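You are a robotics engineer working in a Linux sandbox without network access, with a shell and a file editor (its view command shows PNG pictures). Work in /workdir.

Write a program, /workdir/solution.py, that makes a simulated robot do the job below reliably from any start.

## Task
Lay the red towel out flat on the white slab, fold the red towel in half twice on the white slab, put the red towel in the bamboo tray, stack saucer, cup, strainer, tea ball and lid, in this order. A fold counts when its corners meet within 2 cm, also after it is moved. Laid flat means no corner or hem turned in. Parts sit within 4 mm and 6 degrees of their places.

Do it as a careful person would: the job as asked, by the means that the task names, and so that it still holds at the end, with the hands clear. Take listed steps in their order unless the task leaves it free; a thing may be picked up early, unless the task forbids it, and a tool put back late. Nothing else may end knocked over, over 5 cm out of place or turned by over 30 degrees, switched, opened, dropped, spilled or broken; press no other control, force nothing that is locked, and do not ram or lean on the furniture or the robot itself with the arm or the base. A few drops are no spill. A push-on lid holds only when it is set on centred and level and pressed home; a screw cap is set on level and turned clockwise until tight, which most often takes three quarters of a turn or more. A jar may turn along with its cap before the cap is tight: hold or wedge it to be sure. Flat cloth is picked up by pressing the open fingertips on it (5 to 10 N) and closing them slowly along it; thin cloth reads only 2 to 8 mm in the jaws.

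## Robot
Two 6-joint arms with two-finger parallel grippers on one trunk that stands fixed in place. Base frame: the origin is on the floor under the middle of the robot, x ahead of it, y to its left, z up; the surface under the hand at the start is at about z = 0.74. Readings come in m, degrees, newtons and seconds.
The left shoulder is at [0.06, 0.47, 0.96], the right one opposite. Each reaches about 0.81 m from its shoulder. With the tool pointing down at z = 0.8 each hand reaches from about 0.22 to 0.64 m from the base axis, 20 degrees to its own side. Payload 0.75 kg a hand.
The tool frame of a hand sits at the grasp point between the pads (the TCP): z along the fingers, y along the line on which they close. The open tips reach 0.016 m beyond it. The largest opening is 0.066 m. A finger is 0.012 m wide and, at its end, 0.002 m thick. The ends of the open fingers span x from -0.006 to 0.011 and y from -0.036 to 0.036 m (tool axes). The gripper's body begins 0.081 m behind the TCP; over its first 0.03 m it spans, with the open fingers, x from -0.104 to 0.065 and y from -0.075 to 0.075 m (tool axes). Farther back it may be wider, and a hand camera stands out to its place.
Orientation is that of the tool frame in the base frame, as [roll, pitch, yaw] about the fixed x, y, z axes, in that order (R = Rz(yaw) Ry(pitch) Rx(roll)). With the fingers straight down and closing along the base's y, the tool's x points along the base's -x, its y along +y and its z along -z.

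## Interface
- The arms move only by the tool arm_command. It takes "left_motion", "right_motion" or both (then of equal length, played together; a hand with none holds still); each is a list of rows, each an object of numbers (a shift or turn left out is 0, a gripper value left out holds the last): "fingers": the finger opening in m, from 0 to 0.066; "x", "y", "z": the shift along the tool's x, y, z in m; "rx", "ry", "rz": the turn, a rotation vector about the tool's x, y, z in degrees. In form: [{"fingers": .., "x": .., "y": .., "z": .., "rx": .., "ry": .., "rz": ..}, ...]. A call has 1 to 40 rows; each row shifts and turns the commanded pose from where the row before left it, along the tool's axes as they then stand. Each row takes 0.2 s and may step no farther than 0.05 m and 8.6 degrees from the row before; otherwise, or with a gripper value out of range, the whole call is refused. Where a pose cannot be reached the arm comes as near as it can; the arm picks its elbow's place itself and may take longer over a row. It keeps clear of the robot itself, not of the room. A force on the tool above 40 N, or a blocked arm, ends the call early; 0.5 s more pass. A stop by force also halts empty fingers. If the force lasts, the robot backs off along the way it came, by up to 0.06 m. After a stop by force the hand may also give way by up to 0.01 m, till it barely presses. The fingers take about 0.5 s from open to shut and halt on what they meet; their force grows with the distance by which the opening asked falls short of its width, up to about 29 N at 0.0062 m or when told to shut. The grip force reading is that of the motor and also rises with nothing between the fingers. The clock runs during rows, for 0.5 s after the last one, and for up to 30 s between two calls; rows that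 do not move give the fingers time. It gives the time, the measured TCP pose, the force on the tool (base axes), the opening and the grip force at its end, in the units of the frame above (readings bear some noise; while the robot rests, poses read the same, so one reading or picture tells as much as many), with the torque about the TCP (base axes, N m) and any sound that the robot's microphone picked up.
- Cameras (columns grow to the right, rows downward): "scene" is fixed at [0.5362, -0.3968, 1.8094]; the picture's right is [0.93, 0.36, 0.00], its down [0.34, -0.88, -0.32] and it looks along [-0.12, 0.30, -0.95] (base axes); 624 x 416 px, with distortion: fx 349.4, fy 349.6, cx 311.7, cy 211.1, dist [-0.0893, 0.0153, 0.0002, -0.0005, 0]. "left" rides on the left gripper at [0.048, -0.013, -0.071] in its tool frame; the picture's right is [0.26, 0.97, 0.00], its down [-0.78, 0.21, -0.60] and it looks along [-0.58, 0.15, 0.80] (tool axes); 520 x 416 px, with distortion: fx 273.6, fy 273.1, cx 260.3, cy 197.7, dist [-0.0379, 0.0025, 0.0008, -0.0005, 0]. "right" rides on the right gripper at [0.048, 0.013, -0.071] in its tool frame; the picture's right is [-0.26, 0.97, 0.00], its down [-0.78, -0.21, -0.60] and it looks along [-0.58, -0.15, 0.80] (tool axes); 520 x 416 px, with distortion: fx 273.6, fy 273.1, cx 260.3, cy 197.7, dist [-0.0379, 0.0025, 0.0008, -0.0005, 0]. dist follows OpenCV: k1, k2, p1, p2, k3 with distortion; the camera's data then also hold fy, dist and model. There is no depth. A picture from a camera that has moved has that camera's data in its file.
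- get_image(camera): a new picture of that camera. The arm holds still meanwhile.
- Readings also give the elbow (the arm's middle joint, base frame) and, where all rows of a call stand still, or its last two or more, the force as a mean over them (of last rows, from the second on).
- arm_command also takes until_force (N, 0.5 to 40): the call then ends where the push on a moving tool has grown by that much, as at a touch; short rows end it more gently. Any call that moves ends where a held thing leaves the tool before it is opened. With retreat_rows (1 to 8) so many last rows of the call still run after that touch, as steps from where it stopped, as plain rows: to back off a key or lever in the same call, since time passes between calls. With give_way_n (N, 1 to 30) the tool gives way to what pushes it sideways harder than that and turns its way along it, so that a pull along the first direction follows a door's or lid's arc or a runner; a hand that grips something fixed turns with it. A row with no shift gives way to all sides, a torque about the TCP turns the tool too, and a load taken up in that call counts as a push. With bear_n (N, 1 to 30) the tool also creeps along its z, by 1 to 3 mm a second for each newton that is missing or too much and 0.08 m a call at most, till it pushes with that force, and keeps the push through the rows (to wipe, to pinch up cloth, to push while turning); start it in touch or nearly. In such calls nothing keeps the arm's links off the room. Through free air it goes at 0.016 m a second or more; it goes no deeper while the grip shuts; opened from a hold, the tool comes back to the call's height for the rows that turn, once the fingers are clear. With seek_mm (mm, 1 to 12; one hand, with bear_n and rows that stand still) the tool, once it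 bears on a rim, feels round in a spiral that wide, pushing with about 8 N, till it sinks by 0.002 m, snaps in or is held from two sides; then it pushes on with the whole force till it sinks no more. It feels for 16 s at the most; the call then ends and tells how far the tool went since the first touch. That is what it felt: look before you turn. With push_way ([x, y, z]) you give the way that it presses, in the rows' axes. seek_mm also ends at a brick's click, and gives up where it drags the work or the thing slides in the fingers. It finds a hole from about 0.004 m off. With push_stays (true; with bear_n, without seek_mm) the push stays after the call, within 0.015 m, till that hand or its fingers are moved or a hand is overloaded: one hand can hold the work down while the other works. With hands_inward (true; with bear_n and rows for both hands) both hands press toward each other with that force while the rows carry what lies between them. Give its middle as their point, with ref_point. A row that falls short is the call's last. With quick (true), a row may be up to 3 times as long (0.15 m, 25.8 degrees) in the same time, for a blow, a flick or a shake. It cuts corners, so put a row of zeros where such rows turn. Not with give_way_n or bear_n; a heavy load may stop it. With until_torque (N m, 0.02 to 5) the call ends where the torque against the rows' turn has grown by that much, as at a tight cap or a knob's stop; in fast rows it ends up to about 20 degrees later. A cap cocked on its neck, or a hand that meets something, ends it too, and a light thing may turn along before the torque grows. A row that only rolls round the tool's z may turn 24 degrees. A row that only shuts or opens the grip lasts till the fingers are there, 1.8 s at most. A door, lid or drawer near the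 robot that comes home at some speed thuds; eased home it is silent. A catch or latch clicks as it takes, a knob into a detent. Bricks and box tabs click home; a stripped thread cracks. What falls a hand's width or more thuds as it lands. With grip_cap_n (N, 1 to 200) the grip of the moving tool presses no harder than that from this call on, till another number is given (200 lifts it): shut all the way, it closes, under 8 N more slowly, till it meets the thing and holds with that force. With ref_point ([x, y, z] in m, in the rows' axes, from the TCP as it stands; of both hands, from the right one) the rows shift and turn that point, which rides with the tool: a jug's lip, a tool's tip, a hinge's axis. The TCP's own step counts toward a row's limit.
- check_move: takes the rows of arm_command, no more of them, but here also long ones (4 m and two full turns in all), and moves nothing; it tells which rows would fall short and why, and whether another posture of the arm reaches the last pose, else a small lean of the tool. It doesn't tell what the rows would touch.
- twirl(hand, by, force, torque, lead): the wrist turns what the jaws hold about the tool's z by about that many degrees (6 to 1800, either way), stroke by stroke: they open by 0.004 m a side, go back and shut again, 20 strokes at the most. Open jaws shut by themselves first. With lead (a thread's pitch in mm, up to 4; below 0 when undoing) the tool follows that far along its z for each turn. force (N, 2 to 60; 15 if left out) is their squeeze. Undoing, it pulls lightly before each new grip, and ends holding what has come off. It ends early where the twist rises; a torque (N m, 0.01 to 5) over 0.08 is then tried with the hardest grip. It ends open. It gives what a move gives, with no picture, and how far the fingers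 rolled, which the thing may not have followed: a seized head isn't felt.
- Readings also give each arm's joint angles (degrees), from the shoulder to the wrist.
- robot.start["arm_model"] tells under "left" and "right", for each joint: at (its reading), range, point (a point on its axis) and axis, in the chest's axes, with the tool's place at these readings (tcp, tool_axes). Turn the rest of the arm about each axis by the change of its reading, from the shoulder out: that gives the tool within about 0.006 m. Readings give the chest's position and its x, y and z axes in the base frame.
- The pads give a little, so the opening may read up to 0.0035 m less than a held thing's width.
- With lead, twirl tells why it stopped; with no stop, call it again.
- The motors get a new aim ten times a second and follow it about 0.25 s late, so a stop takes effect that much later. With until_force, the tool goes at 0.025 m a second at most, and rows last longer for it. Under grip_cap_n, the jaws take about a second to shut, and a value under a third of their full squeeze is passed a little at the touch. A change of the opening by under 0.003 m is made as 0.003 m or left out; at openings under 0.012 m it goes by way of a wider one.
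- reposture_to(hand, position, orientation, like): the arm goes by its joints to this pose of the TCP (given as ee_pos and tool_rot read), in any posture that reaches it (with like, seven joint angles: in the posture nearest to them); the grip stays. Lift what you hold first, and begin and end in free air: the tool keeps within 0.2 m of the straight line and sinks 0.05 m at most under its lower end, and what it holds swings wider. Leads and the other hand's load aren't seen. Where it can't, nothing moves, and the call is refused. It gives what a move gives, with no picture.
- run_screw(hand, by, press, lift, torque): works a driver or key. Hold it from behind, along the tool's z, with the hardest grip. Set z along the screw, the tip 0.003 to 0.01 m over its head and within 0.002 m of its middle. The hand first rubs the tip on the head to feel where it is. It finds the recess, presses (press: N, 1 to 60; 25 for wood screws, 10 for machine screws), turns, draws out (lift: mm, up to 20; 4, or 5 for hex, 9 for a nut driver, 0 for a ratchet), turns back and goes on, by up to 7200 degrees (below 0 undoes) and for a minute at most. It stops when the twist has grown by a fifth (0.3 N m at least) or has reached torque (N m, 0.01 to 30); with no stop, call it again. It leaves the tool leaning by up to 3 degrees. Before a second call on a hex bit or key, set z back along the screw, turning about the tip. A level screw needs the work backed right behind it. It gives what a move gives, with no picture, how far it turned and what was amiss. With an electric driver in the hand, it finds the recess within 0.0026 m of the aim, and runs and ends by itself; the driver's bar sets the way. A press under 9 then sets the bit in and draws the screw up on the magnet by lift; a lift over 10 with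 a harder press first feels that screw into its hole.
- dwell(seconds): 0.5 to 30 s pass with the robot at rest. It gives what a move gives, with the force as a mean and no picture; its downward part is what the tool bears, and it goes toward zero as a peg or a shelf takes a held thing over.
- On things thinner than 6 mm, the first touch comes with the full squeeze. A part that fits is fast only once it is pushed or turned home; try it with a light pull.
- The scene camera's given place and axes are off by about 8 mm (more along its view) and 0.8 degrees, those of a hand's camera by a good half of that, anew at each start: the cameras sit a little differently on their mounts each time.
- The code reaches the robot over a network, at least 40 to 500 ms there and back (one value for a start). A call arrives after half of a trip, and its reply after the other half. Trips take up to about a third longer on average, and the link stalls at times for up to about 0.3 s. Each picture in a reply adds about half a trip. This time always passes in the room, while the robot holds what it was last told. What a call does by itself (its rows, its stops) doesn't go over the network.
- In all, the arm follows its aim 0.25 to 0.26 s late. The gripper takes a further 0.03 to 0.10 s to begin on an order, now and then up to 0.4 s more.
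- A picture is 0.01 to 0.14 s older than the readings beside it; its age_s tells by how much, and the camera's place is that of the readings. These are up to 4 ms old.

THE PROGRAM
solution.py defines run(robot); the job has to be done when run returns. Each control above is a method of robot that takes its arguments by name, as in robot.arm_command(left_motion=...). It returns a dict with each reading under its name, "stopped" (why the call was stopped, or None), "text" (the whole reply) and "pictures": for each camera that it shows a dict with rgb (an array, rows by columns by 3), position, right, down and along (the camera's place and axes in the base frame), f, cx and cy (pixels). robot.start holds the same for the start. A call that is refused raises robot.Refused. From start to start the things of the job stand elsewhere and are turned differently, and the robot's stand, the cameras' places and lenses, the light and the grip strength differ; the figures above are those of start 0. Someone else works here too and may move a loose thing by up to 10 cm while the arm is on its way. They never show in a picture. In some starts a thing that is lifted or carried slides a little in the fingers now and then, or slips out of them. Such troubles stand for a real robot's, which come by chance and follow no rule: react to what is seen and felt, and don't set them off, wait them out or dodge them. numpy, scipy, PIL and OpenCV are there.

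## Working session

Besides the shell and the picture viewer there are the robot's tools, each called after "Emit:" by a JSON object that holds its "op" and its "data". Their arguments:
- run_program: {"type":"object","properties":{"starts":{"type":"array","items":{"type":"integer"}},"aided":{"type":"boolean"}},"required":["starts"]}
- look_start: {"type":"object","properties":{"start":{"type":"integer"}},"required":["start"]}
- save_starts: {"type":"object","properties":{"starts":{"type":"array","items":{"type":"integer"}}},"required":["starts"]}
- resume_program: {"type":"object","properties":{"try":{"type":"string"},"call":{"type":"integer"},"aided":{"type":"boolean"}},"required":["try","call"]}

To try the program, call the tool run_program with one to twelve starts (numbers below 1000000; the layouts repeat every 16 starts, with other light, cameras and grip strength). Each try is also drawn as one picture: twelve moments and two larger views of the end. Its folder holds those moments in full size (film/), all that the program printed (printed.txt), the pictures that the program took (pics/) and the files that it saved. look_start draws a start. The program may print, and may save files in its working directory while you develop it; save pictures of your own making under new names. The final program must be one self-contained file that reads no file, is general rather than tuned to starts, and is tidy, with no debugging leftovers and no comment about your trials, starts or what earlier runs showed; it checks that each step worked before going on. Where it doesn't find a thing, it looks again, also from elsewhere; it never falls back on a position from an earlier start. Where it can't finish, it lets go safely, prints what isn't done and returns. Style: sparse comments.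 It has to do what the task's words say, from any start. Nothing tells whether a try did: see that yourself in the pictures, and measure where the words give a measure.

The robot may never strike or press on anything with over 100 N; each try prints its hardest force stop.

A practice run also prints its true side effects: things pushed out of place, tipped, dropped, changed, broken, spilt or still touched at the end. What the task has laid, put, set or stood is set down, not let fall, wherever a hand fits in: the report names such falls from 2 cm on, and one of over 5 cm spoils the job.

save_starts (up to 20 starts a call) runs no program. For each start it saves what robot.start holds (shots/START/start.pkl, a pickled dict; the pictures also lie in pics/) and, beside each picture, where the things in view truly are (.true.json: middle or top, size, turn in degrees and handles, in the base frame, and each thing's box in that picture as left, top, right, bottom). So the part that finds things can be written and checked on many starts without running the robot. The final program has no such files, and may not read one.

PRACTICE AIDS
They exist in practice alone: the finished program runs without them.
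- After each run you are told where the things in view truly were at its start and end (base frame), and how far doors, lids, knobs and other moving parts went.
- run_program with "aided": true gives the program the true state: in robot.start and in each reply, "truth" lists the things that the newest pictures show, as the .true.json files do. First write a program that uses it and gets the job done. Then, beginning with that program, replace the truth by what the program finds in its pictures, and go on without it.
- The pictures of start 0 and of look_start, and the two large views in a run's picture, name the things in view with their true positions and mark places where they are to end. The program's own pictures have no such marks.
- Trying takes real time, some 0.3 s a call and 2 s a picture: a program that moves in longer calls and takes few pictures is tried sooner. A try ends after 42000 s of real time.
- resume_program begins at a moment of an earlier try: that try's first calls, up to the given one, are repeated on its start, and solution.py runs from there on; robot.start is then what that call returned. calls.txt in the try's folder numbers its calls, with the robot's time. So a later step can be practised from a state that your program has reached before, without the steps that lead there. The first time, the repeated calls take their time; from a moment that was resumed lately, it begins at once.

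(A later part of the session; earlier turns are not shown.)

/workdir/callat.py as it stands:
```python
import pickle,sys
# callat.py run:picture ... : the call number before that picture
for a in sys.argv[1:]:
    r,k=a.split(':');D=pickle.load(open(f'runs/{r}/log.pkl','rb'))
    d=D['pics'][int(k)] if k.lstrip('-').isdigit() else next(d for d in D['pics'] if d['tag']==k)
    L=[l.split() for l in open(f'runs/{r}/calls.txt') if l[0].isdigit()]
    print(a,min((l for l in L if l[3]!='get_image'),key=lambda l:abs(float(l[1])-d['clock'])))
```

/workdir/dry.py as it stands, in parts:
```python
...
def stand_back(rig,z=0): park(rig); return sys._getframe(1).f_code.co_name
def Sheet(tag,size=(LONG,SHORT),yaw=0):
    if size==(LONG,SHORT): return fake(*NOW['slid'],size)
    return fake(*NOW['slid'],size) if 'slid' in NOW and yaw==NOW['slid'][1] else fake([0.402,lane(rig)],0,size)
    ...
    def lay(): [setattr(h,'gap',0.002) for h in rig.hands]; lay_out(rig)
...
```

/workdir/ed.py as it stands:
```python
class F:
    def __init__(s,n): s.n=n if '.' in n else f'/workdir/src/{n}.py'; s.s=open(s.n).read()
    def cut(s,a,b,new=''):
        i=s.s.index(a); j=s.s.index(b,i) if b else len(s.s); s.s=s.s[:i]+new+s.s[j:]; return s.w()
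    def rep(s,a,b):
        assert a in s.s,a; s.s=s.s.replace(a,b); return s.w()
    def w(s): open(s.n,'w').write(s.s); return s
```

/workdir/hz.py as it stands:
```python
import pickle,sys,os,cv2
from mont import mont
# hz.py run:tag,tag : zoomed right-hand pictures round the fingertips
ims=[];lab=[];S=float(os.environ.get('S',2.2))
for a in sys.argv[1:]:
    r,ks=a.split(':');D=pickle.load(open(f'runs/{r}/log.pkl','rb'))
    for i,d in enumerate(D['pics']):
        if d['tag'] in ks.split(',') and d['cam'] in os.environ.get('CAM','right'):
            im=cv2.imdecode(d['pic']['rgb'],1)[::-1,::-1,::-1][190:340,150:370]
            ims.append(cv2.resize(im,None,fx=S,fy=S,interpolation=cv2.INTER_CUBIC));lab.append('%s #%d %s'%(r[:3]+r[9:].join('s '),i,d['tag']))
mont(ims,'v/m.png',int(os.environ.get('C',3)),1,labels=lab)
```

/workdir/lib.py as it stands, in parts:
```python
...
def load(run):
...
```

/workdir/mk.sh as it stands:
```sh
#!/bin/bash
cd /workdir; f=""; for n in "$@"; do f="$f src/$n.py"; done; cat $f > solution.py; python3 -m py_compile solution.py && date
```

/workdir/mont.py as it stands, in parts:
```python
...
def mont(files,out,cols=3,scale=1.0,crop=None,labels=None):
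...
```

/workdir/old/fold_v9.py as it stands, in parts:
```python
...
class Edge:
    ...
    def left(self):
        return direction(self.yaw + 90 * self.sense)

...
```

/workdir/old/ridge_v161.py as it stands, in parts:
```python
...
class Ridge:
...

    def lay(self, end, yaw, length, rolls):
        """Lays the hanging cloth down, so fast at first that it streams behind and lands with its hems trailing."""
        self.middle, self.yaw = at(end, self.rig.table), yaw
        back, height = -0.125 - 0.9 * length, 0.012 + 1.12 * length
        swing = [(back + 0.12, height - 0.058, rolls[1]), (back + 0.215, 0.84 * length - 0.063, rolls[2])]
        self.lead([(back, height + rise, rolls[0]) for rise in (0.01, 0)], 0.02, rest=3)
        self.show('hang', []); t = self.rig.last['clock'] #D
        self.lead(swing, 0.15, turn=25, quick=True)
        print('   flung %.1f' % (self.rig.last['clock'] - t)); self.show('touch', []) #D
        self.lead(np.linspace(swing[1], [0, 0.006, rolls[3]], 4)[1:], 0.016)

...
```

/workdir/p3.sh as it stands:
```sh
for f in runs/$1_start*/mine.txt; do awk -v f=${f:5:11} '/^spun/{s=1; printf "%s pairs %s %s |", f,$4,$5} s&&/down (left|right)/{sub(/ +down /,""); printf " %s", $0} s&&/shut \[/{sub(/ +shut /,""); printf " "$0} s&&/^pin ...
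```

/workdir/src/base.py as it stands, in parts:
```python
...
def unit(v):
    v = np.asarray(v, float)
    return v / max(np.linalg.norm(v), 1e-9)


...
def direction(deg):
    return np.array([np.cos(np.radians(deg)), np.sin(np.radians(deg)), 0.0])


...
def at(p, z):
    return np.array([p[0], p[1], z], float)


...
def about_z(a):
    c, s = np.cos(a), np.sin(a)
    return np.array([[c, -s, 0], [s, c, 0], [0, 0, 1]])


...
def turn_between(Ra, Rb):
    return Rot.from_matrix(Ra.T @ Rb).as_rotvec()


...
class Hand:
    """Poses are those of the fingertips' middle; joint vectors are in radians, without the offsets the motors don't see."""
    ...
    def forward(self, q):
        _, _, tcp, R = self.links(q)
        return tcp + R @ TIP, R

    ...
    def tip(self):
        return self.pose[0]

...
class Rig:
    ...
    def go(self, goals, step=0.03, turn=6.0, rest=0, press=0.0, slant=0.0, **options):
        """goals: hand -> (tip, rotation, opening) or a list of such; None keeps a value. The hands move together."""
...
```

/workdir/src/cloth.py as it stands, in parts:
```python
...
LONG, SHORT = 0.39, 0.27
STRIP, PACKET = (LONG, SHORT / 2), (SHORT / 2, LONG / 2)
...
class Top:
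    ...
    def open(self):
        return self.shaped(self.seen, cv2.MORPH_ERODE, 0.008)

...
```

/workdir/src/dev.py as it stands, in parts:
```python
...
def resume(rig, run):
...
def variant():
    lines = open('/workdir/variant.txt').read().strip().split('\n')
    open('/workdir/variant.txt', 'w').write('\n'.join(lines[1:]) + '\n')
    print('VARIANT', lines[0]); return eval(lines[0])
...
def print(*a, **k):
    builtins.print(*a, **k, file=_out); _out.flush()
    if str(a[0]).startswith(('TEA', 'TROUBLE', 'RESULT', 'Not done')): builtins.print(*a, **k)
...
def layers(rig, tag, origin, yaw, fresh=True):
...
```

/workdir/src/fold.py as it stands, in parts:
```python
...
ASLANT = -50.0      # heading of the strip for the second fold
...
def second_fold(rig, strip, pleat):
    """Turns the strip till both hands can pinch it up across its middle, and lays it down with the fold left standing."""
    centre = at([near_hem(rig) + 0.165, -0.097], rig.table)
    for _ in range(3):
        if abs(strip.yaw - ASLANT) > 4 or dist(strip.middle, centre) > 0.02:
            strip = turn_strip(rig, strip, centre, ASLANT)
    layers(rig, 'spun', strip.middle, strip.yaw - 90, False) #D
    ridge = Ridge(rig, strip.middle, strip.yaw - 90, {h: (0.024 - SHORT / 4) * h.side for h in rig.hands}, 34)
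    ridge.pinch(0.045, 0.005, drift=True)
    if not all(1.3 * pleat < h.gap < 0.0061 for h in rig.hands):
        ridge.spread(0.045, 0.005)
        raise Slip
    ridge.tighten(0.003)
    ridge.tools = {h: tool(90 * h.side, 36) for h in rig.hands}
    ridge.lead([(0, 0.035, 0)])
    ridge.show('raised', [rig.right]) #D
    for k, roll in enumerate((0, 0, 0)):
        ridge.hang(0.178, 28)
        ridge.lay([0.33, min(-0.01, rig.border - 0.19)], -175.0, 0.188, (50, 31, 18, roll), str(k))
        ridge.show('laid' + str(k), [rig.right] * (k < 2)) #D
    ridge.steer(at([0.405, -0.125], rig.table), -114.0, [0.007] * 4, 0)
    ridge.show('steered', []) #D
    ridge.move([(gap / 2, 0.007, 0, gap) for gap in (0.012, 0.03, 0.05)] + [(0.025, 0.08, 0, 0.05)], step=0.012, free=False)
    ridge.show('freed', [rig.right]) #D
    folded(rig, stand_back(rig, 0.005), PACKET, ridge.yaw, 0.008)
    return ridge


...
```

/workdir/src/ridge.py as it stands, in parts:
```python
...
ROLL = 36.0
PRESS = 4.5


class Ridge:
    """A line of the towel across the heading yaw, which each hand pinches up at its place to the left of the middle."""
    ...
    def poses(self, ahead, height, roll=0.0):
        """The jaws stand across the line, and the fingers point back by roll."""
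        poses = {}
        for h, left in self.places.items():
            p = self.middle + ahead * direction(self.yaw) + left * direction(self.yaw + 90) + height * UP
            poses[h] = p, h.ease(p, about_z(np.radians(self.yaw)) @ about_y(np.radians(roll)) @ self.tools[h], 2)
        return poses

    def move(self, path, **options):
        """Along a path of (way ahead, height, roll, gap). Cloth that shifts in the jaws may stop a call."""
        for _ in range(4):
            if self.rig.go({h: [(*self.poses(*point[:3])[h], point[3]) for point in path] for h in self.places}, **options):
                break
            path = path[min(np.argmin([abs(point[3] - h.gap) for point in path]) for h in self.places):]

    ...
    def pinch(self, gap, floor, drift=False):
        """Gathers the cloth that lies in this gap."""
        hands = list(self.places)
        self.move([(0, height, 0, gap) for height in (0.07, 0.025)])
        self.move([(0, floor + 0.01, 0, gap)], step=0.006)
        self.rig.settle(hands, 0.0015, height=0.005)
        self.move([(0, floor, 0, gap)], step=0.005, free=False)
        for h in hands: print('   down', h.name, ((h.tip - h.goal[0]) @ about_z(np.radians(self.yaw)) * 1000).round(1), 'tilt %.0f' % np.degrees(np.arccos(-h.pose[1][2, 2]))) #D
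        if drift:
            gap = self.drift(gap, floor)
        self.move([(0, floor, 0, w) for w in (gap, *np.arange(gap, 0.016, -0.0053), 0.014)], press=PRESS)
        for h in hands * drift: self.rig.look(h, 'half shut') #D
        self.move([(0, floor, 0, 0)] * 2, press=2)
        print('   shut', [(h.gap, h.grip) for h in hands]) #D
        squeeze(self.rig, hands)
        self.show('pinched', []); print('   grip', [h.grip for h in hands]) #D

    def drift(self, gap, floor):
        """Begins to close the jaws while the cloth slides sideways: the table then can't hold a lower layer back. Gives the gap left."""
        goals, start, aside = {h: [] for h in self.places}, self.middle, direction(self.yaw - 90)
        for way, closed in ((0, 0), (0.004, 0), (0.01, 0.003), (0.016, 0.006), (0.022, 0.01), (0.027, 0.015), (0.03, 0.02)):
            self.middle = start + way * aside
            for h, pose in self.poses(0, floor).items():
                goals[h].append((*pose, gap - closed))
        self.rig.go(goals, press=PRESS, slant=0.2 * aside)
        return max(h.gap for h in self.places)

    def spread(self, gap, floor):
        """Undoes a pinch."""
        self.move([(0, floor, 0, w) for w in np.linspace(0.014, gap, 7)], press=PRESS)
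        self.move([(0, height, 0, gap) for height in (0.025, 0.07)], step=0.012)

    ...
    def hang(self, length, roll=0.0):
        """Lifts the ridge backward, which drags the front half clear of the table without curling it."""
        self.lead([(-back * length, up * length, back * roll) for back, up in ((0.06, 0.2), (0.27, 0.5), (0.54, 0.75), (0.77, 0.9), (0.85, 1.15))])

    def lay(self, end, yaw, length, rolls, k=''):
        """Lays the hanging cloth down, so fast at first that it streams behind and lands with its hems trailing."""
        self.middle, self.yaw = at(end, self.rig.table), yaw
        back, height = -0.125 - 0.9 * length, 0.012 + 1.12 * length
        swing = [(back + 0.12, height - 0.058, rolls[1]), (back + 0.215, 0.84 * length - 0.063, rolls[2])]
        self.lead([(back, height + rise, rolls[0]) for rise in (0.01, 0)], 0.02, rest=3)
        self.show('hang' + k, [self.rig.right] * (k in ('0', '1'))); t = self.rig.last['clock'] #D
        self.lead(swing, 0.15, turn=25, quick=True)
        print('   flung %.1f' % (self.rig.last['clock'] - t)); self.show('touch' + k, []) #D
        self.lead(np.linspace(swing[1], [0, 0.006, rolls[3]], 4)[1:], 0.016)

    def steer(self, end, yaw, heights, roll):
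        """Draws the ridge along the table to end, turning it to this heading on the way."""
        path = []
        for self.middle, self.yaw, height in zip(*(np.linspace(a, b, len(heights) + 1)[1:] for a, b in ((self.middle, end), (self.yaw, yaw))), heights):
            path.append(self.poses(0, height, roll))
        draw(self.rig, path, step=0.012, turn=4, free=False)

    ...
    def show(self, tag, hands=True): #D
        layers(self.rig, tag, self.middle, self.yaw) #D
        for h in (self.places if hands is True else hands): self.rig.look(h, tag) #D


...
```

```bash
cd /workdir && cat lib.py | head -30; cat > p4.py <<'E'
import sys,glob,re
from lib import *
rows=[]
for pat in sys.argv[1:]:
  for d in sorted(glob.glob(f'runs/{pat}_start*')):
    D=pickle.load(open(d+'/log.pkl','rb')); H={n:Hand(n,D['start0']) for n in('left','right')}
    for n,h in H.items(): h.offset,h.shift=D['state']['hands'][n][:2]
    T=D['state']['table']; M=D['moves']
    for i,p in enumerate(D['pics']):
        if p['tag']=='half shut':
            n=p['cam'];h=H[n];c=p['call']; fin=next(q for q in D['pics'][i:] if q['tag']=='pinched')['gap'][n]
            k=max(j for j in range(c) if M[j][n]['gap']>0.043)
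            s=''
            for m in (M[k],M[k+1],M[c-1]):
                m=m[n]; tip,R=h.forward(m['q']+h.offset)
                J=np.array([np.r_[(h.forward(m['q']+1e-5*e)[0]-h.forward(m['q'])[0]),R@turn_between(h.forward(m['q'])[1],h.forward(m['q']+1e-5*e)[1])]/1e-5 for e in np.eye(6)])
                s+=' | z%4.1f roll%5.1f F%5.1f g%2.0f'%((tip[2]-T)*1e3,np.degrees(R[2,1]),m['F'][2],m['gap']*1e3)
            a=M[k][n]['tip'];b=M[k+1][n]['tip'];g=M[k+1][n]['goal']-M[k][n]['goal']; u=unit(at(g,0))
            e=M[c-1][n]['tip']
            rows.append((n,fin,'%s %s %.1f%s  drift %3.0f %3.0f then %3.0f %3.0f calls %d'%(d[5:8]+d[14:],n[0],fin*1e3,s,(b-a)@direction(130)*1e3,(b-a)@direction(-140)*1e3,(e-b)@direction(130)*1e3,(e-b)@direction(-140)*1e3,c-k)))
for r in sorted(rows): print(r[2])
E
python3 p4.py 165 166
```

```text
import pickle,json,time,sys
exec(''.join(open(f'src/{n}.py').read() for n in 'base cam calib cloth towel ridge flat tray parts'.split()))
np.set_printoptions(precision=4, suppress=True, linewidth=200)
from mont import mont
def load(run):
    D=pickle.load(open(f'runs/{run}/log.pkl','rb')); S=D['state']
    for d in D['pics']:
        if d['pic']['rgb'].ndim<3: d['pic']['rgb']=cv2.imdecode(d['pic']['rgb'],1)
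        if 'p' in d:
            v=View(d['pic']); v.p,v.R=d['p'],d['R']; v.white=S['white'][d['cam']]; v.clear=np.ones(v.rgb.shape[:2],np.uint8); v.hand=d['cam']!='scene'
            if d['cam']!='scene': v.clear[S['hands'][d['cam']][3]]=0
            d['v']=v
    s0=np.array(next(t for t in D['start0']['truth'] if t['name']=='white slab')['top'])
    D['mine']=lambda p:(np.array(p)-s0)@about_z(S['slab_yaw']).T+S['slab']
    D['T']={t['name']:t for d in D['pics'][::-1] for t in d['truth'] or []}
    return D
16552 l 1.8 | z10.3 roll -0.4 F  3.7 g45 | z 5.0 roll -0.1 F  1.4 g24 | z 5.4 roll  0.4 F  0.6 g14  drift  34  -3 then  -0  -1 calls 3
16555 l 1.8 | z 7.8 roll  0.2 F  3.4 g45 | z 4.3 roll  0.4 F  3.4 g25 | z 4.4 roll  0.5 F  2.1 g14  drift  34  -2 then  -0   1 calls 3
16663 l 1.8 | z 7.8 roll -0.1 F  3.7 g45 | z 4.3 roll -0.1 F  2.6 g25 | z 5.0 roll -0.1 F  0.7 g14  drift  33  -2 then  -1  -1 calls 3
16658 l 1.9 | z12.9 roll  0.0 F  4.3 g45 | z 3.9 roll  0.1 F -0.3 g24 | z 4.2 roll  0.4 F -0.9 g13  drift  35  -1 then  -0  -1 calls 3
16665 l 2.1 | z 6.3 roll -0.1 F  5.4 g44 | z 5.9 roll  0.3 F  6.0 g26 | z 6.1 roll  0.2 F  3.7 g14  drift  32  -1 then   0  -0 calls 3
16546 l 2.2 | z 8.6 roll  0.1 F  3.7 g45 | z 4.6 roll  0.2 F  2.1 g25 | z 5.1 roll  0.3 F  0.2 g12  drift  33  -1 then  -0   0 calls 3
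16548 l 2.2 | z 5.1 roll  0.4 F  3.8 g45 | z 4.4 roll  0.5 F  5.4 g25 | z 4.7 roll  0.6 F  3.2 g14  drift  32  -1 then   0  -0 calls 3
16656 l 2.2 | z11.6 roll  0.0 F  2.7 g45 | z 5.6 roll  0.0 F  3.0 g23 | z 5.2 roll -0.2 F  1.8 g14  drift  35   0 then  -0  -1 calls 3
16659 l 2.2 | z11.3 roll  0.1 F  3.2 g45 | z 4.9 roll -0.3 F  1.8 g26 | z 5.2 roll  0.0 F  0.2 g14  drift  35   1 then  -0  -1 calls 3
16660 l 2.2 | z13.9 roll -0.3 F  3.1 g45 | z 4.9 roll  0.1 F  0.9 g24 | z 5.0 roll  0.2 F  0.1 g14  drift  36  -4 then  -0  -0 calls 3
16661 l 3.4 | z13.8 roll  0.2 F  3.5 g45 | z 5.0 roll  0.3 F  1.9 g25 | z 5.3 roll -0.0 F -1.0 g13  drift  35  -1 then   0   1 calls 3
16671 l 3.5 | z14.3 roll -0.0 F  2.5 g45 | z 4.9 roll  0.3 F  0.2 g25 | z 6.2 roll  0.4 F -0.3 g14  drift  36  -3 then  -1  -0 calls 3
16550 l 3.6 | z14.4 roll -0.2 F  3.6 g45 | z 4.5 roll -0.1 F  1.3 g24 | z 4.8 roll  0.1 F -0.7 g13  drift  37  -1 then  -0  -1 calls 3
16552 l 3.6 | z 5.6 roll  0.3 F  4.5 g45 | z 5.0 roll  0.1 F  4.7 g26 | z 5.2 roll  0.6 F  3.7 g14  drift  32   0 then  -0  -0 calls 3
16657 l 3.6 | z 7.4 roll  0.2 F  3.7 g45 | z 4.7 roll  0.2 F  2.6 g25 | z 4.9 roll  0.5 F  0.9 g14  drift  31  -1 then  -0  -0 calls 3
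16660 l 3.7 | z 9.6 roll  0.1 F  3.1 g45 | z 5.0 roll  0.5 F  1.1 g24 | z 5.5 roll  0.6 F -0.2 g12  drift  32  -3 then   0  -0 calls 3
16547 l 3.8 | z 5.6 roll -0.2 F  3.1 g45 | z 4.6 roll -0.0 F  3.4 g24 | z 4.8 roll -0.0 F  2.6 g14  drift  33  -0 then  -0  -1 calls 3
16665 l 3.8 | z 6.0 roll  0.1 F  5.9 g44 | z 5.7 roll -0.1 F  6.8 g26 | z 6.2 roll  0.3 F  2.1 g14  drift  32   0 then  -1  -1 calls 3
16545 l 3.9 | z11.5 roll  0.1 F  2.6 g45 | z 4.5 roll  0.1 F  1.8 g25 | z 4.5 roll  0.0 F  1.3 g13  drift  35  -1 then  -1   0 calls 3
16664 l 3.9 | z 8.2 roll  0.3 F  3.9 g45 | z 4.2 roll  0.4 F  0.8 g25 | z 5.5 roll  0.6 F -0.4 g14  drift  34  -2 then  -2  -1 calls 3
16548 l 4.0 | z 5.1 roll  0.0 F  2.9 g45 | z 4.4 roll  0.0 F  3.8 g23 | z 4.8 roll  0.1 F  0.7 g14  drift  32  -1 then  -1   0 calls 3
16549 l 4.0 | z 5.9 roll -0.1 F  5.5 g45 | z 5.7 roll  0.1 F  5.0 g24 | z 6.1 roll  0.4 F  3.8 g13  drift  31  -1 then   1  -1 calls 3
16550 l 4.0 | z 8.5 roll -0.0 F  2.7 g45 | z 4.4 roll  0.3 F  0.5 g24 | z 4.5 roll  0.6 F  1.5 g14  drift  34  -3 then   1  -1 calls 3
16554 l 4.1 | z 8.4 roll  0.1 F  3.4 g45 | z 3.9 roll  0.1 F  2.4 g23 | z 4.6 roll  0.0 F  0.4 g12  drift  36  -0 then  -1  -0 calls 3
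16662 l 4.3 | z16.2 roll  0.0 F  2.8 g45 | z 4.7 roll  0.2 F -1.1 g25 | z 5.3 roll  0.3 F  0.9 g14  drift  37  -1 then  -1   0 calls 3
16544 l 4.5 | z 9.1 roll -0.1 F  4.1 g45 | z 5.6 roll -0.1 F  1.9 g24 | z 5.7 roll  0.2 F  1.2 g13  drift  32  -2 then   0   0 calls 3
16551 l 4.5 | z 5.1 roll  0.1 F  3.9 g45 | z 4.4 roll  0.0 F  2.8 g25 | z 4.5 roll  0.3 F  1.9 g14  drift  32  -2 then   0  -0 calls 3
16552 r 2.1 | z 6.8 roll -0.1 F  4.1 g45 | z 5.8 roll  0.2 F  4.9 g24 | z 5.6 roll  0.2 F  7.7 g13  drift  30   0 then  -1   2 calls 3
16665 r 2.1 | z 6.6 roll -0.2 F  4.2 g45 | z 5.8 roll -0.1 F  3.6 g25 | z 5.7 roll -0.1 F  6.3 g13  drift  30   3 then  -1   1 calls 3
16548 r 2.2 | z10.9 roll -0.6 F  2.6 g45 | z 4.8 roll -0.2 F  1.1 g23 | z 4.8 roll -0.2 F  2.4 g14  drift  32   4 then  -2   2 calls 3
16657 r 2.2 | z 9.7 roll -1.2 F  1.9 g45 | z 5.6 roll -0.5 F  5.7 g24 | z 5.8 roll -0.6 F  6.0 g14  drift  28   5 then  -1   1 calls 3
16660 r 2.2 | z 6.2 roll  0.3 F  4.7 g45 | z 5.7 roll  0.1 F  6.8 g26 | z 5.4 roll  0.0 F  8.5 g14  drift  24  -1 then   0   0 calls 3
16664 r 2.2 | z 7.4 roll  0.0 F  2.9 g45 | z 5.3 roll  0.4 F  6.3 g25 | z 5.3 roll  0.1 F  4.4 g13  drift  30   1 then  -2   1 calls 3
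16671 r 2.2 | z 7.2 roll -0.4 F  2.3 g45 | z 5.3 roll -0.1 F  7.1 g25 | z 5.6 roll -0.3 F  5.4 g13  drift  31   1 then  -1   1 calls 3
16550 r 2.3 | z 7.7 roll -0.3 F  3.3 g45 | z 5.2 roll -0.0 F  4.5 g24 | z 5.0 roll  0.1 F  6.7 g13  drift  29   4 then  -0   0 calls 3
16656 r 2.6 | z10.0 roll -0.8 F  1.9 g45 | z 5.3 roll -0.1 F  2.5 g25 | z 5.3 roll -0.1 F  2.9 g14  drift  31   3 then  -1   1 calls 3
16661 r 2.7 | z 6.9 roll  0.0 F  4.6 g45 | z 6.2 roll  0.1 F  5.6 g25 | z 6.1 roll  0.2 F  8.0 g14  drift  29   0 then  -1   1 calls 3
16548 r 2.9 | z 9.0 roll -0.2 F  4.0 g45 | z 4.9 roll  0.3 F  4.4 g25 | z 4.8 roll  0.2 F  6.2 g13  drift  30   3 then  -1  -0 calls 3
16552 r 2.9 | z 8.4 roll -0.1 F  3.4 g45 | z 5.4 roll -0.2 F  3.9 g26 | z 5.8 roll  0.1 F  4.3 g14  drift  30   2 then  -1   1 calls 3
16545 r 3.0 | z 6.8 roll  0.0 F  4.4 g45 | z 6.3 roll  0.3 F  6.8 g24 | z 6.5 roll  0.4 F  6.8 g14  drift  31   1 then  -2   2 calls 3
16551 r 3.2 | z 5.9 roll  0.1 F  4.8 g45 | z 4.9 roll  0.2 F  6.2 g25 | z 4.9 roll  0.3 F  9.1 g14  drift  30   2 then  -1   1 calls 3
16663 r 3.2 | z 6.6 roll -0.1 F  2.7 g45 | z 4.5 roll  0.0 F  4.7 g26 | z 4.4 roll  0.1 F  6.8 g14  drift  31   1 then  -1   0 calls 3
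16665 r 3.2 | z 8.9 roll -0.4 F  3.0 g45 | z 5.8 roll -0.1 F  4.5 g25 | z 5.7 roll -0.2 F  5.1 g14  drift  29   3 then  -1   1 calls 3
16555 r 3.4 | z12.1 roll -0.7 F  2.8 g45 | z 5.6 roll  0.3 F  4.1 g24 | z 5.5 roll -0.0 F  4.9 g12  drift  33   6 then  -1  -0 calls 3
16547 r 3.5 | z11.3 roll  0.0 F  2.2 g45 | z 5.8 roll  0.5 F  1.9 g24 | z 5.5 roll  0.4 F  2.5 g13  drift  31   2 then  -1   1 calls 3
16662 r 3.5 | z 8.9 roll -0.2 F  3.1 g45 | z 4.9 roll  0.4 F  3.8 g23 | z 4.9 roll  0.1 F  5.7 g13  drift  29   2 then  -1   0 calls 3
16549 r 3.6 | z11.8 roll -0.8 F  3.3 g45 | z 6.5 roll -0.4 F  2.2 g24 | z 6.7 roll -0.4 F  2.6 g13  drift  29   2 then  -0   0 calls 3
16659 r 3.6 | z 7.7 roll -0.2 F  5.7 g45 | z 7.2 roll -0.1 F  7.4 g24 | z 7.1 roll -0.1 F  9.7 g13  drift  29   1 then   1   1 calls 3
16658 r 3.8 | z 6.7 roll -0.0 F  2.9 g45 | z 4.8 roll -0.0 F  7.3 g24 | z 4.4 roll  0.1 F  7.4 g14  drift  26   0 then  -1   1 calls 3
16544 r 3.9 | z 6.6 roll  0.1 F  2.9 g45 | z 5.1 roll  0.2 F  5.8 g24 | z 5.0 roll  0.3 F  6.3 g13  drift  29   2 then   0   0 calls 3
16546 r 4.6 | z 5.8 roll  0.2 F  4.3 g45 | z 5.5 roll -0.1 F  6.3 g25 | z 5.3 roll  0.0 F  7.8 g13  drift  29   2 then  -1   1 calls 3
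16550 r 5.0 | z 8.0 roll -1.1 F  3.0 g45 | z 5.4 roll -0.6 F  4.5 g24 | z 5.2 roll -0.5 F  7.1 g13  drift  29   3 then   0   1 calls 3
16554 r 5.7 | z13.1 roll -1.0 F  3.5 g45 | z 5.9 roll -0.5 F  2.8 g23 | z 5.7 roll -0.2 F  3.4 g13  drift  32   3 then  -1   2 calls 3
16660 r 6.6 | z 6.7 roll -0.0 F  3.3 g45 | z 5.8 roll  0.1 F  6.4 g24 | z 5.6 roll -0.1 F  6.2 g13  drift  27   2 then  -0   0 calls 3
```

```bash
cd /workdir; cat > solution.py <<'E'
def run(robot):
    for cap, to in ((200, 0), (20, 0), (7, 0), (4, 0), (2, 0), (4, 0.014)):
        out = []
        for n in (1, 3):
            a = robot.arm_command(left_motion=[{'fingers': 0.066}] * 2, grip_cap_n=200)
            b = robot.arm_command(left_motion=[{'fingers': to, 'y': 0.004 * (n - 2)}] * n, grip_cap_n=cap)
            c = robot.get_image(camera='left')
            out += [(n, round(b['clock'] - a['clock'], 2), b['left_finger_gap'], round(c.get('clock', 0) - b['clock'], 2), c.get('left_finger_gap'))]
        print(cap, to, out)
E
```

```text
(no output)
```

Emit:
{"op": "run_program", "data": {"starts": [0], "aided": true}}

```text
start 0: the program ran to its end; ended at 39 s after 36 calls; force stops 0; side effects: none; picture: runs/167_start0/film.png
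truly, at the start (base frame, m): red towel middle [0.526, 0.111, 0.76], its own corners [[0.582, 0.207, 0.742], [0.473, 0.121, 0.741], [0.503, -0.007, 0.741], [0.597, 0.148, 0.744]], 25% lying open; white slab top [0.448, -0.02, 0.74], turned -90.0 degrees; towel tray top [0.464, -0.36, 0.746], turned -104.0 degrees; green saucer middle [0.318, 0.258, 0.757], turned -25.0 degrees; green tea cup middle [0.421, 0.372, 0.783], turned -90.0 degrees; tea strainer middle [0.634, 0.316, 0.761], turned 72.0 degrees; pressed tea ball middle [0.535, 0.277, 0.762], turned -91.0 degrees; green cup lid middle [0.309, 0.372, 0.766], turned 86.0 degrees; tea board middle [0.423, 0.325, 0.747], turned -90.0 degrees
truly, at the end (base frame, m): red towel middle [0.526, 0.111, 0.76], its own corners [[0.582, 0.207, 0.742], [0.473, 0.121, 0.741], [0.503, -0.007, 0.741], [0.597, 0.148, 0.744]], 25% lying open; white slab top [0.448, -0.02, 0.74], turned -90.0 degrees; towel tray top [0.464, -0.36, 0.746], turned -104.0 degrees; green saucer middle [0.318, 0.258, 0.757], turned -25.0 degrees; green tea cup middle [0.421, 0.372, 0.783], turned -90.0 degrees; tea strainer middle [0.634, 0.316, 0.761], turned 72.0 degrees; pressed tea ball middle [0.535, 0.277, 0.762], turned -91.0 degrees; green cup lid middle [0.309, 0.372, 0.766], turned 86.0 degrees; tea board middle [0.423, 0.325, 0.747], turned -90.0 degrees
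200 0 [(1, 1.4, 0.0, -2.4, None), (3, 1.3, 0.0, -6.2, None)]
20 0 [(1, 1.1, 0.0378, -9.8, None), (3, 1.3, 0.0307, -12.9, None)]
7 0 [(1, 1.3, 0.0486, -16.7, None), (3, 1.2, 0.051, -19.4, None)]
4 0 [(1, 1.4, 0.048, -22.7, None), (3, 1.3, 0.0499, -25.8, None)]
2 0 [(1, 0.9, 0.0559, -28.5, None), (3, 1.3, 0.051, -31.4, None)]
4 0.014 [(1, 1.3, 0.0483, -34.6, None), (3, 1.4, 0.048, -38.3, None)]
```

```bash
cd /workdir && python3 - <<'E'
from ed import F
r=F('ridge')
r.cut("    def drift(","    def spread(",'''    def drift(self, gap, floor):
        """Closes the jaws slowly while the cloth slides sideways: the table then can't hold a lower layer back. Gives the gap left."""
        goals, start, aside = {h: [] for h in self.places}, self.middle, direction(self.yaw - 90)
        for row, way in enumerate(np.r_[0, np.linspace(0, V['way'], V['rows'])]):
            self.middle = start + way * aside
            for h, pose in self.poses(0, floor).items():
                goals[h].append((*pose, gap if row < 3 else 0.014))
        self.rig.go(goals, press=V['N'], slant=0.2 * aside, grip_cap_n=V['cap'])
        print('   drifted', [(h.gap, h.force[2], ((h.tip - self.poses(0, floor)[h][0]) @ about_z(np.radians(self.yaw)) * 1000).round(1)) for h in self.places]) #D
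        return max(h.gap for h in self.places)

''')
r.rep("self.move([(0, floor, 0, 0)] * 2, press=2)","self.move([(0, floor, 0, 0)] * 2, press=2, grip_cap_n=200)")
r.rep("PRESS = 4.5\n","PRESS = 4.5\nV = dict(way=0.052, rows=13, N=8, cap=7) #D\n")
f=F('fold')
f.cut("    for k, roll in enumerate","    ridge.steer(at([0.405",'''    ridge.hang(0.178, 28)
    ridge.lay([0.33, min(-0.01, rig.border - 0.19)], -175.0, 0.188, (50, 31, 18, 0))
    ridge.show('laid', []) #D
''')
r.rep(", rolls, k=''):",", rolls):").rep("self.show('hang' + k, [self.rig.right] * (k in ('0', '1')))","self.show('hang', [])").rep("'touch' + k","'touch'")
E
cat > src/e63.py <<'E'

def job(rig):
    resume(rig, '166')
    strip = Sheet(stand_back(rig, 0.004), STRIP, ASLANT)
    for off, v in variant():
        V.update(v)
        ridge = Ridge(rig, strip.middle + off * direction(strip.yaw - 90), strip.yaw - 90, {h: (0.024 - SHORT / 4) * h.side for h in rig.hands}, 34)
        start = ridge.middle
        layers(rig, 'spun', ridge.middle, ridge.yaw)
        ridge.pinch(0.045, 0.005, drift=True)
        print('RESULT', off, v, [h.gap for h in rig.hands])
        ridge.move([(0, 0.005, 0, w) for w in np.linspace(0.014, 0.045, 7)], press=PRESS)
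        ridge.middle = start + 0.005 * direction(ridge.yaw - 90)
        ridge.move([(0, 0.005, 0, 0.045)], press=PRESS, step=0.01)
        ridge.move([(0, height, 0, 0.045) for height in (0.025, 0.07)], step=0.012)
        strip = Sheet(stand_back(rig, 0.004), STRIP, ASLANT)
E
python3 dry.py 2>&1 | sed 's/\(seco\|firs\|turn\|lay_\) [0-9]* //g' | grep -v "release/move" | cut -c1-150 | head -20; python3 callat.py 166_start65:turn_strip; python3 callat.py 166_start60:turn_strip;  echo "[(0,{}),(0.049,{}),(0.098,dict(N=4.5))]" > variant.txt; ./mk.sh base cam calib cloth dev towel ridge flat tray fold e63
```

```text
== 0.448 -0.02 0.24
== 0.448 0.03 0.145
== 0.448 0.08 0.2
== 0.498 -0.07 0.23
== 0.498 0.08 0.24
166_start65:turn_strip ['203', '376.8', 's', 'arm_command']
166_start60:turn_strip ['212', '385.3', 's', 'arm_command']
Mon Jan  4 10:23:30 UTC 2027
```

Emit:
{"op": "resume_program", "data": {"try": "166_start65", "call": 203, "aided": true}}

```text
start 65: the program ran to its end; ended at 465 s after 57 calls; force stops 0; side effects: towel tray was pushed out of place; picture: runs/168_start65/film.png
truly, at the start (base frame, m): red towel middle [0.51, 0.071, 0.762], its own corners [[0.546, 0.179, 0.742], [0.462, 0.062, 0.741], [0.536, -0.044, 0.741], [0.604, 0.168, 0.741]], 24% lying open; white slab top [0.448, -0.02, 0.74], turned -90.0 degrees; towel tray top [0.408, -0.34, 0.746], turned -89.0 degrees; green saucer middle [0.306, 0.364, 0.757], turned -4.0 degrees; green tea cup middle [0.402, 0.37, 0.783], turned -92.0 degrees; tea strainer middle [0.427, 0.254, 0.771], turned -108.0 degrees; pressed tea ball middle [0.512, 0.27, 0.762], turned -94.0 degrees; green cup lid middle [0.548, 0.386, 0.766], turned 112.0 degrees; tea board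 middle [0.402, 0.323, 0.747], turned -92.0 degrees; bamboo tray middle [0.408, -0.34, 0.751], turned -89.0 degrees
truly, at the end (base frame, m): red towel middle [0.413, -0.086, 0.743], its own corners [[0.602, -0.032, 0.743], [0.274, -0.222, 0.742], [0.265, -0.222, 0.741], [0.604, -0.031, 0.741]], 48% lying open; white slab top [0.448, -0.02, 0.74], turned -90.0 degrees; towel tray top [0.36, -0.523, 0.746], turned 176.0 degrees; green saucer middle [0.306, 0.364, 0.757], turned -4.0 degrees; green tea cup middle [0.402, 0.37, 0.783], turned -92.0 degrees; tea strainer middle [0.427, 0.254, 0.771], turned -108.0 degrees; pressed tea ball middle [0.512, 0.27, 0.762], turned -94.0 degrees; green cup lid middle [0.548, 0.386, 0.766], turned 112.0 degrees; bamboo tray middle [0.36, -0.523, 0.751], turned 176.0 degrees; tea board middle [0.402, 0.323, 0.747], turned -92.0 degrees
RESULT 0 {} [0.0024, 0.0042]
RESULT 0.049 {} [0.0024, 0.0024]
RESULT 0.098 {'N': 4.5} [0.0038, 0.0024]
```

```bash
cd /workdir; cut -c1-220 runs/168_start65/mine.txt | sed 's/np.float64//g'; CAM="left right" S=1.3 C=4 python3 hz.py "168_start65:half shut" "166_start65:half shut"
```

```text
  [job #0 t=377] [[633, -12, 3], [337, -275, 4], [338, -272, 1], [635, -12, 1]] open 0.52 top 0.748
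   sheet 1.069 yaw -49 [111. 104.  97. 102.] [-1. -3. -3. -3.] [5. 3. 3. 4.] [-3. -9.] 139
VARIANT [(0,{}),(0.049,{}),(0.098,dict(N=4.5))]
spun t=377 pairs 395 394 cross 3 4 all 397 [[-197, 64, 3], [199, 70, 4], [196, 68, 1], [-198, 66, 1]] hands [-254, -565, 290] [400, 194, 291] 0.0658 0.0658
   down left [0.  2.1 4.4] tilt 35
   down right [-2.7 -0.   4.7] tilt 34
   drifted [(0.014, (8.5), array([-0.7, -2.8,  0.4])), (0.0136, (8.6), array([ 0.4, -2. ,  0.3]))]
   shut [(0.0024, 33.1), (0.0053, 7.5)]
pinched t=397 pairs 353 352 cross 3 3 all 354 [[-173, 74, 3], [180, 64, 3], [177, 64, 1], [-174, 75, 1]] hands [-2, -43, 8] [-1, 45, 8] 0.0024 0.0042
   grip [33.5, 23.1]
RESULT 0 {} [0.0024, 0.0042]
  [job #5 t=408] [[606, 4, 3], [309, -243, 3], [311, -241, 1], [607, 4, 1]] open 0.48 top 0.765
   sheet 0.998 yaw -51 [113. 102. 100.  96.] [-2. 41. -3.  8.] [ 6. 38.  5. 26.] [-2. 19.] 131
spun t=408 pairs 387 385 cross 2 3 all 387 [[-241, 46, 3], [146, 50, 3], [143, 49, 1], [-242, 46, 1]] hands [-292, -554, 290] [341, 223, 294] 0.0661 0.0658
   down left [0.3 0.3 1.7] tilt 34
   down right [ 0.7 -0.7  1.8] tilt 34
   drifted [(0.014, (10.5), array([ 0.1, -4. ,  0.9])), (0.0123, (8.0), array([ 4.3, -1.7,  0.4]))]
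   shut [(0.0024, 33.1), (0.0028, 9.5)]
pinched t=427 pairs 357 362 cross 3 4 all 362 [[-216, 105, 3], [134, 33, 1], [136, 30, 1], [-218, 106, 1]] hands [-1, -45, 7] [1, 44, 10] 0.0024 0.0024
   grip [32.6, 33.3]
RESULT 0.049 {} [0.0024, 0.0024]
  [job #10 t=438] [[599, -6, 3], [284, -227, 2], [282, -225, 1], [601, -5, 1]] open 0.48 top 0.762
   sheet 1.002 yaw -54 [109. 106. 104. 104.] [-0. 42. -2. 10.] [ 5. 32.  5. 29.] [-3. 20.] 137
spun t=438 pairs 385 388 cross 3 3 all 388 [[-286, 50, 3], [99, 42, 2], [99, 39, 1], [-289, 50, 1]] hands [-319, -554, 284] [273, 253, 293] 0.0661 0.0658
   down left [-0.1  0.3  2.2] tilt 34
   down right [ 0.6 -0.3  1.4] tilt 34
   drifted [(0.0123, (3.4), array([-0.2, -0.9,  1.8])), (0.014, (4.4), array([2.8, 2. , 0.4]))]
   shut [(0.0038, 12.8), (0.0024, 32.9)]
pinched t=453 pairs 355 372 cross 3 17 all 372 [[-266, 114, 3], [80, 35, 3], [93, 24, 1], [-268, 116, 1]] hands [-2, -43, 8] [1, 44, 7] 0.0038 0.0024
   grip [12.8, 32.9]
RESULT 0.098 {'N': 4.5} [0.0038, 0.0024]
  [job #15 t=465] [[596, -22, 3], [270, -216, 2], [261, -216, 1], [598, -21, 1]] open 0.48 top 0.758
   sheet 0.998 yaw -56 [109. 100.  98. 121.] [ 0. 47. -5. 14.] [ 4. 29.  9. 29.] [-4. 21.] 137
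```

View /workdir/v/m.png

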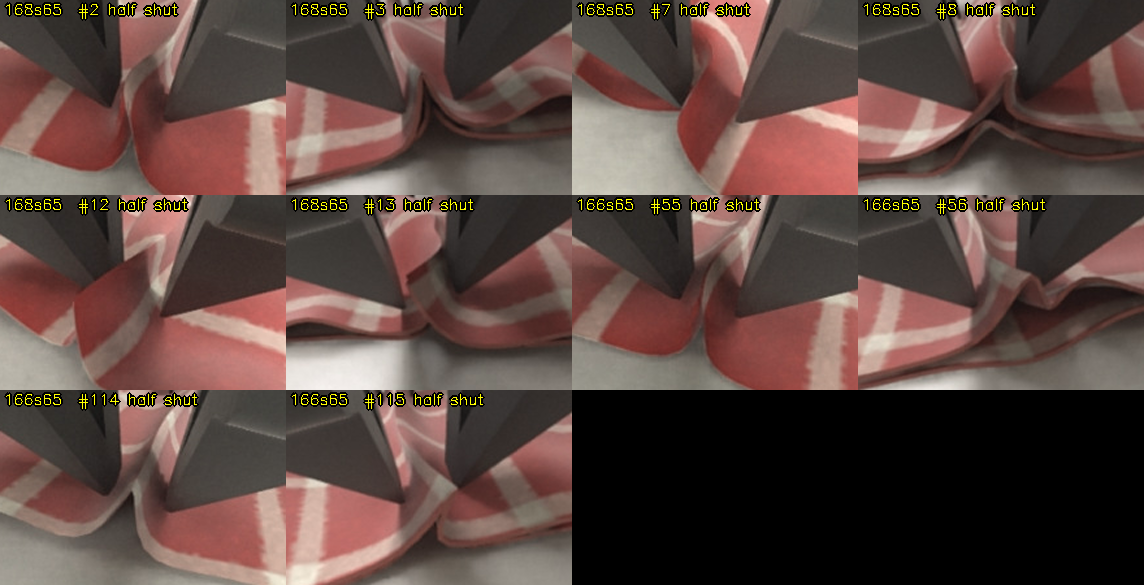

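```bash
cd /workdir && cat hz.py | head -12; cat > hs.py <<'E'
import pickle,sys,os,cv2,glob
from mont import mont
R=[];cam=sys.argv[1]
for pat in sys.argv[2:]:
  for r in sorted(glob.glob(f'runs/{pat}*/log.pkl')):
    D=pickle.load(open(r,'rb'))
    for i,d in enumerate(D['pics']):
        if d['tag']==os.environ.get('T','half shut') and d['cam']==cam:
            fin=next(q for q in D['pics'][i-3:] if q['tag']=='pinched' and q['clock']>=d['clock']-2.5)['gap'][cam]
            x0=175 if cam=='left' else 155
            im=cv2.imdecode(d['pic']['rgb'],1)[::-1,::-1,::-1][185:345,x0:x0+190]
            R.append((fin,r[5:8]+r[14:-8].join('s ')+'%.1f'%(fin*1e3),cv2.resize(im,None,fx=1.6,fy=1.6,interpolation=cv2.INTER_CUBIC)))
R.sort(key=lambda r:r[0]); mont([r[2] for r in R],'v/m.png',5,1,labels=[r[1] for r in R])
E
python3 hs.py left 166 168_
```

```text
import pickle,sys,os,cv2
from mont import mont
# hz.py run:tag,tag : zoomed right-hand pictures round the fingertips
ims=[];lab=[];S=float(os.environ.get('S',2.2))
for a in sys.argv[1:]:
    r,ks=a.split(':');D=pickle.load(open(f'runs/{r}/log.pkl','rb'))
    for i,d in enumerate(D['pics']):
        if d['tag'] in ks.split(',') and d['cam'] in os.environ.get('CAM','right'):
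            im=cv2.imdecode(d['pic']['rgb'],1)[::-1,::-1,::-1][190:340,150:370]
            ims.append(cv2.resize(im,None,fx=S,fy=S,interpolation=cv2.INTER_CUBIC));lab.append('%s #%d %s'%(r[:3]+r[9:].join('s '),i,d['tag']))
mont(ims,'v/m.png',int(os.environ.get('C',3)),1,labels=lab)Traceback (most recent call last):
  File "/workdir/hs.py", line 9, in <module>
    fin=next(q for q in D['pics'][i-3:] if q['tag']=='pinched' and q['clock']>=d['clock']-2.5)['gap'][cam]
        ~~~~^^^^^^^^^^^^^^^^^^^^^^^^^^^^^^^^^^^^^^^^^^^^^^^^^^^^^^^^^^^^^^^^^^^^^^^^^^^^^^^^^^
StopIteration
```

View /workdir/v/m.png

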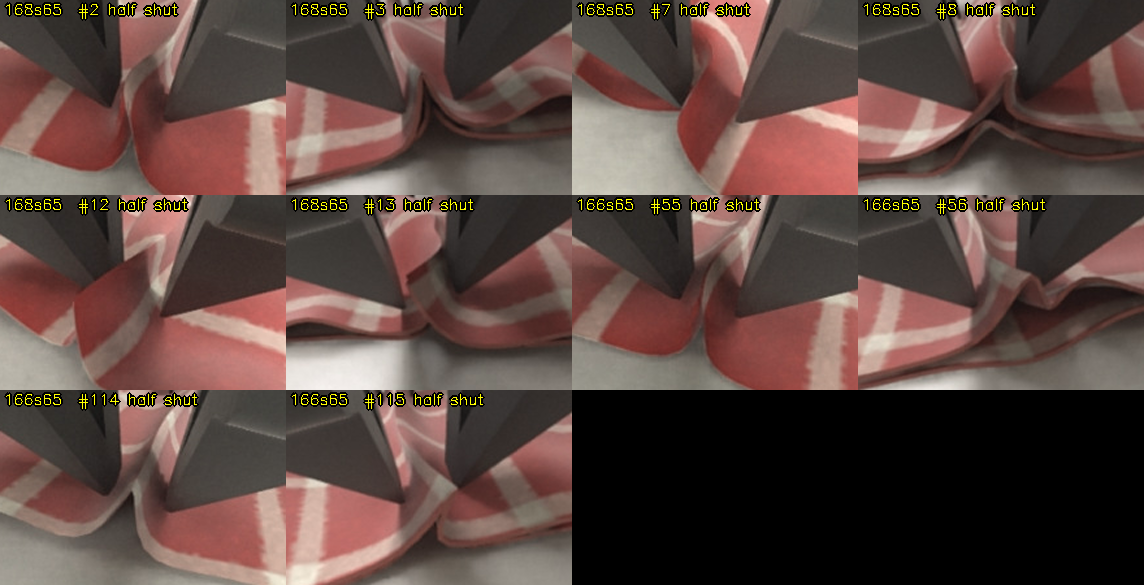

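```bash
cd /workdir && sed -i "s/\[i-3:\]/[max(i-3,0):]/" hs.py && python3 hs.py left 166 168_
```

```text
(no output)
```

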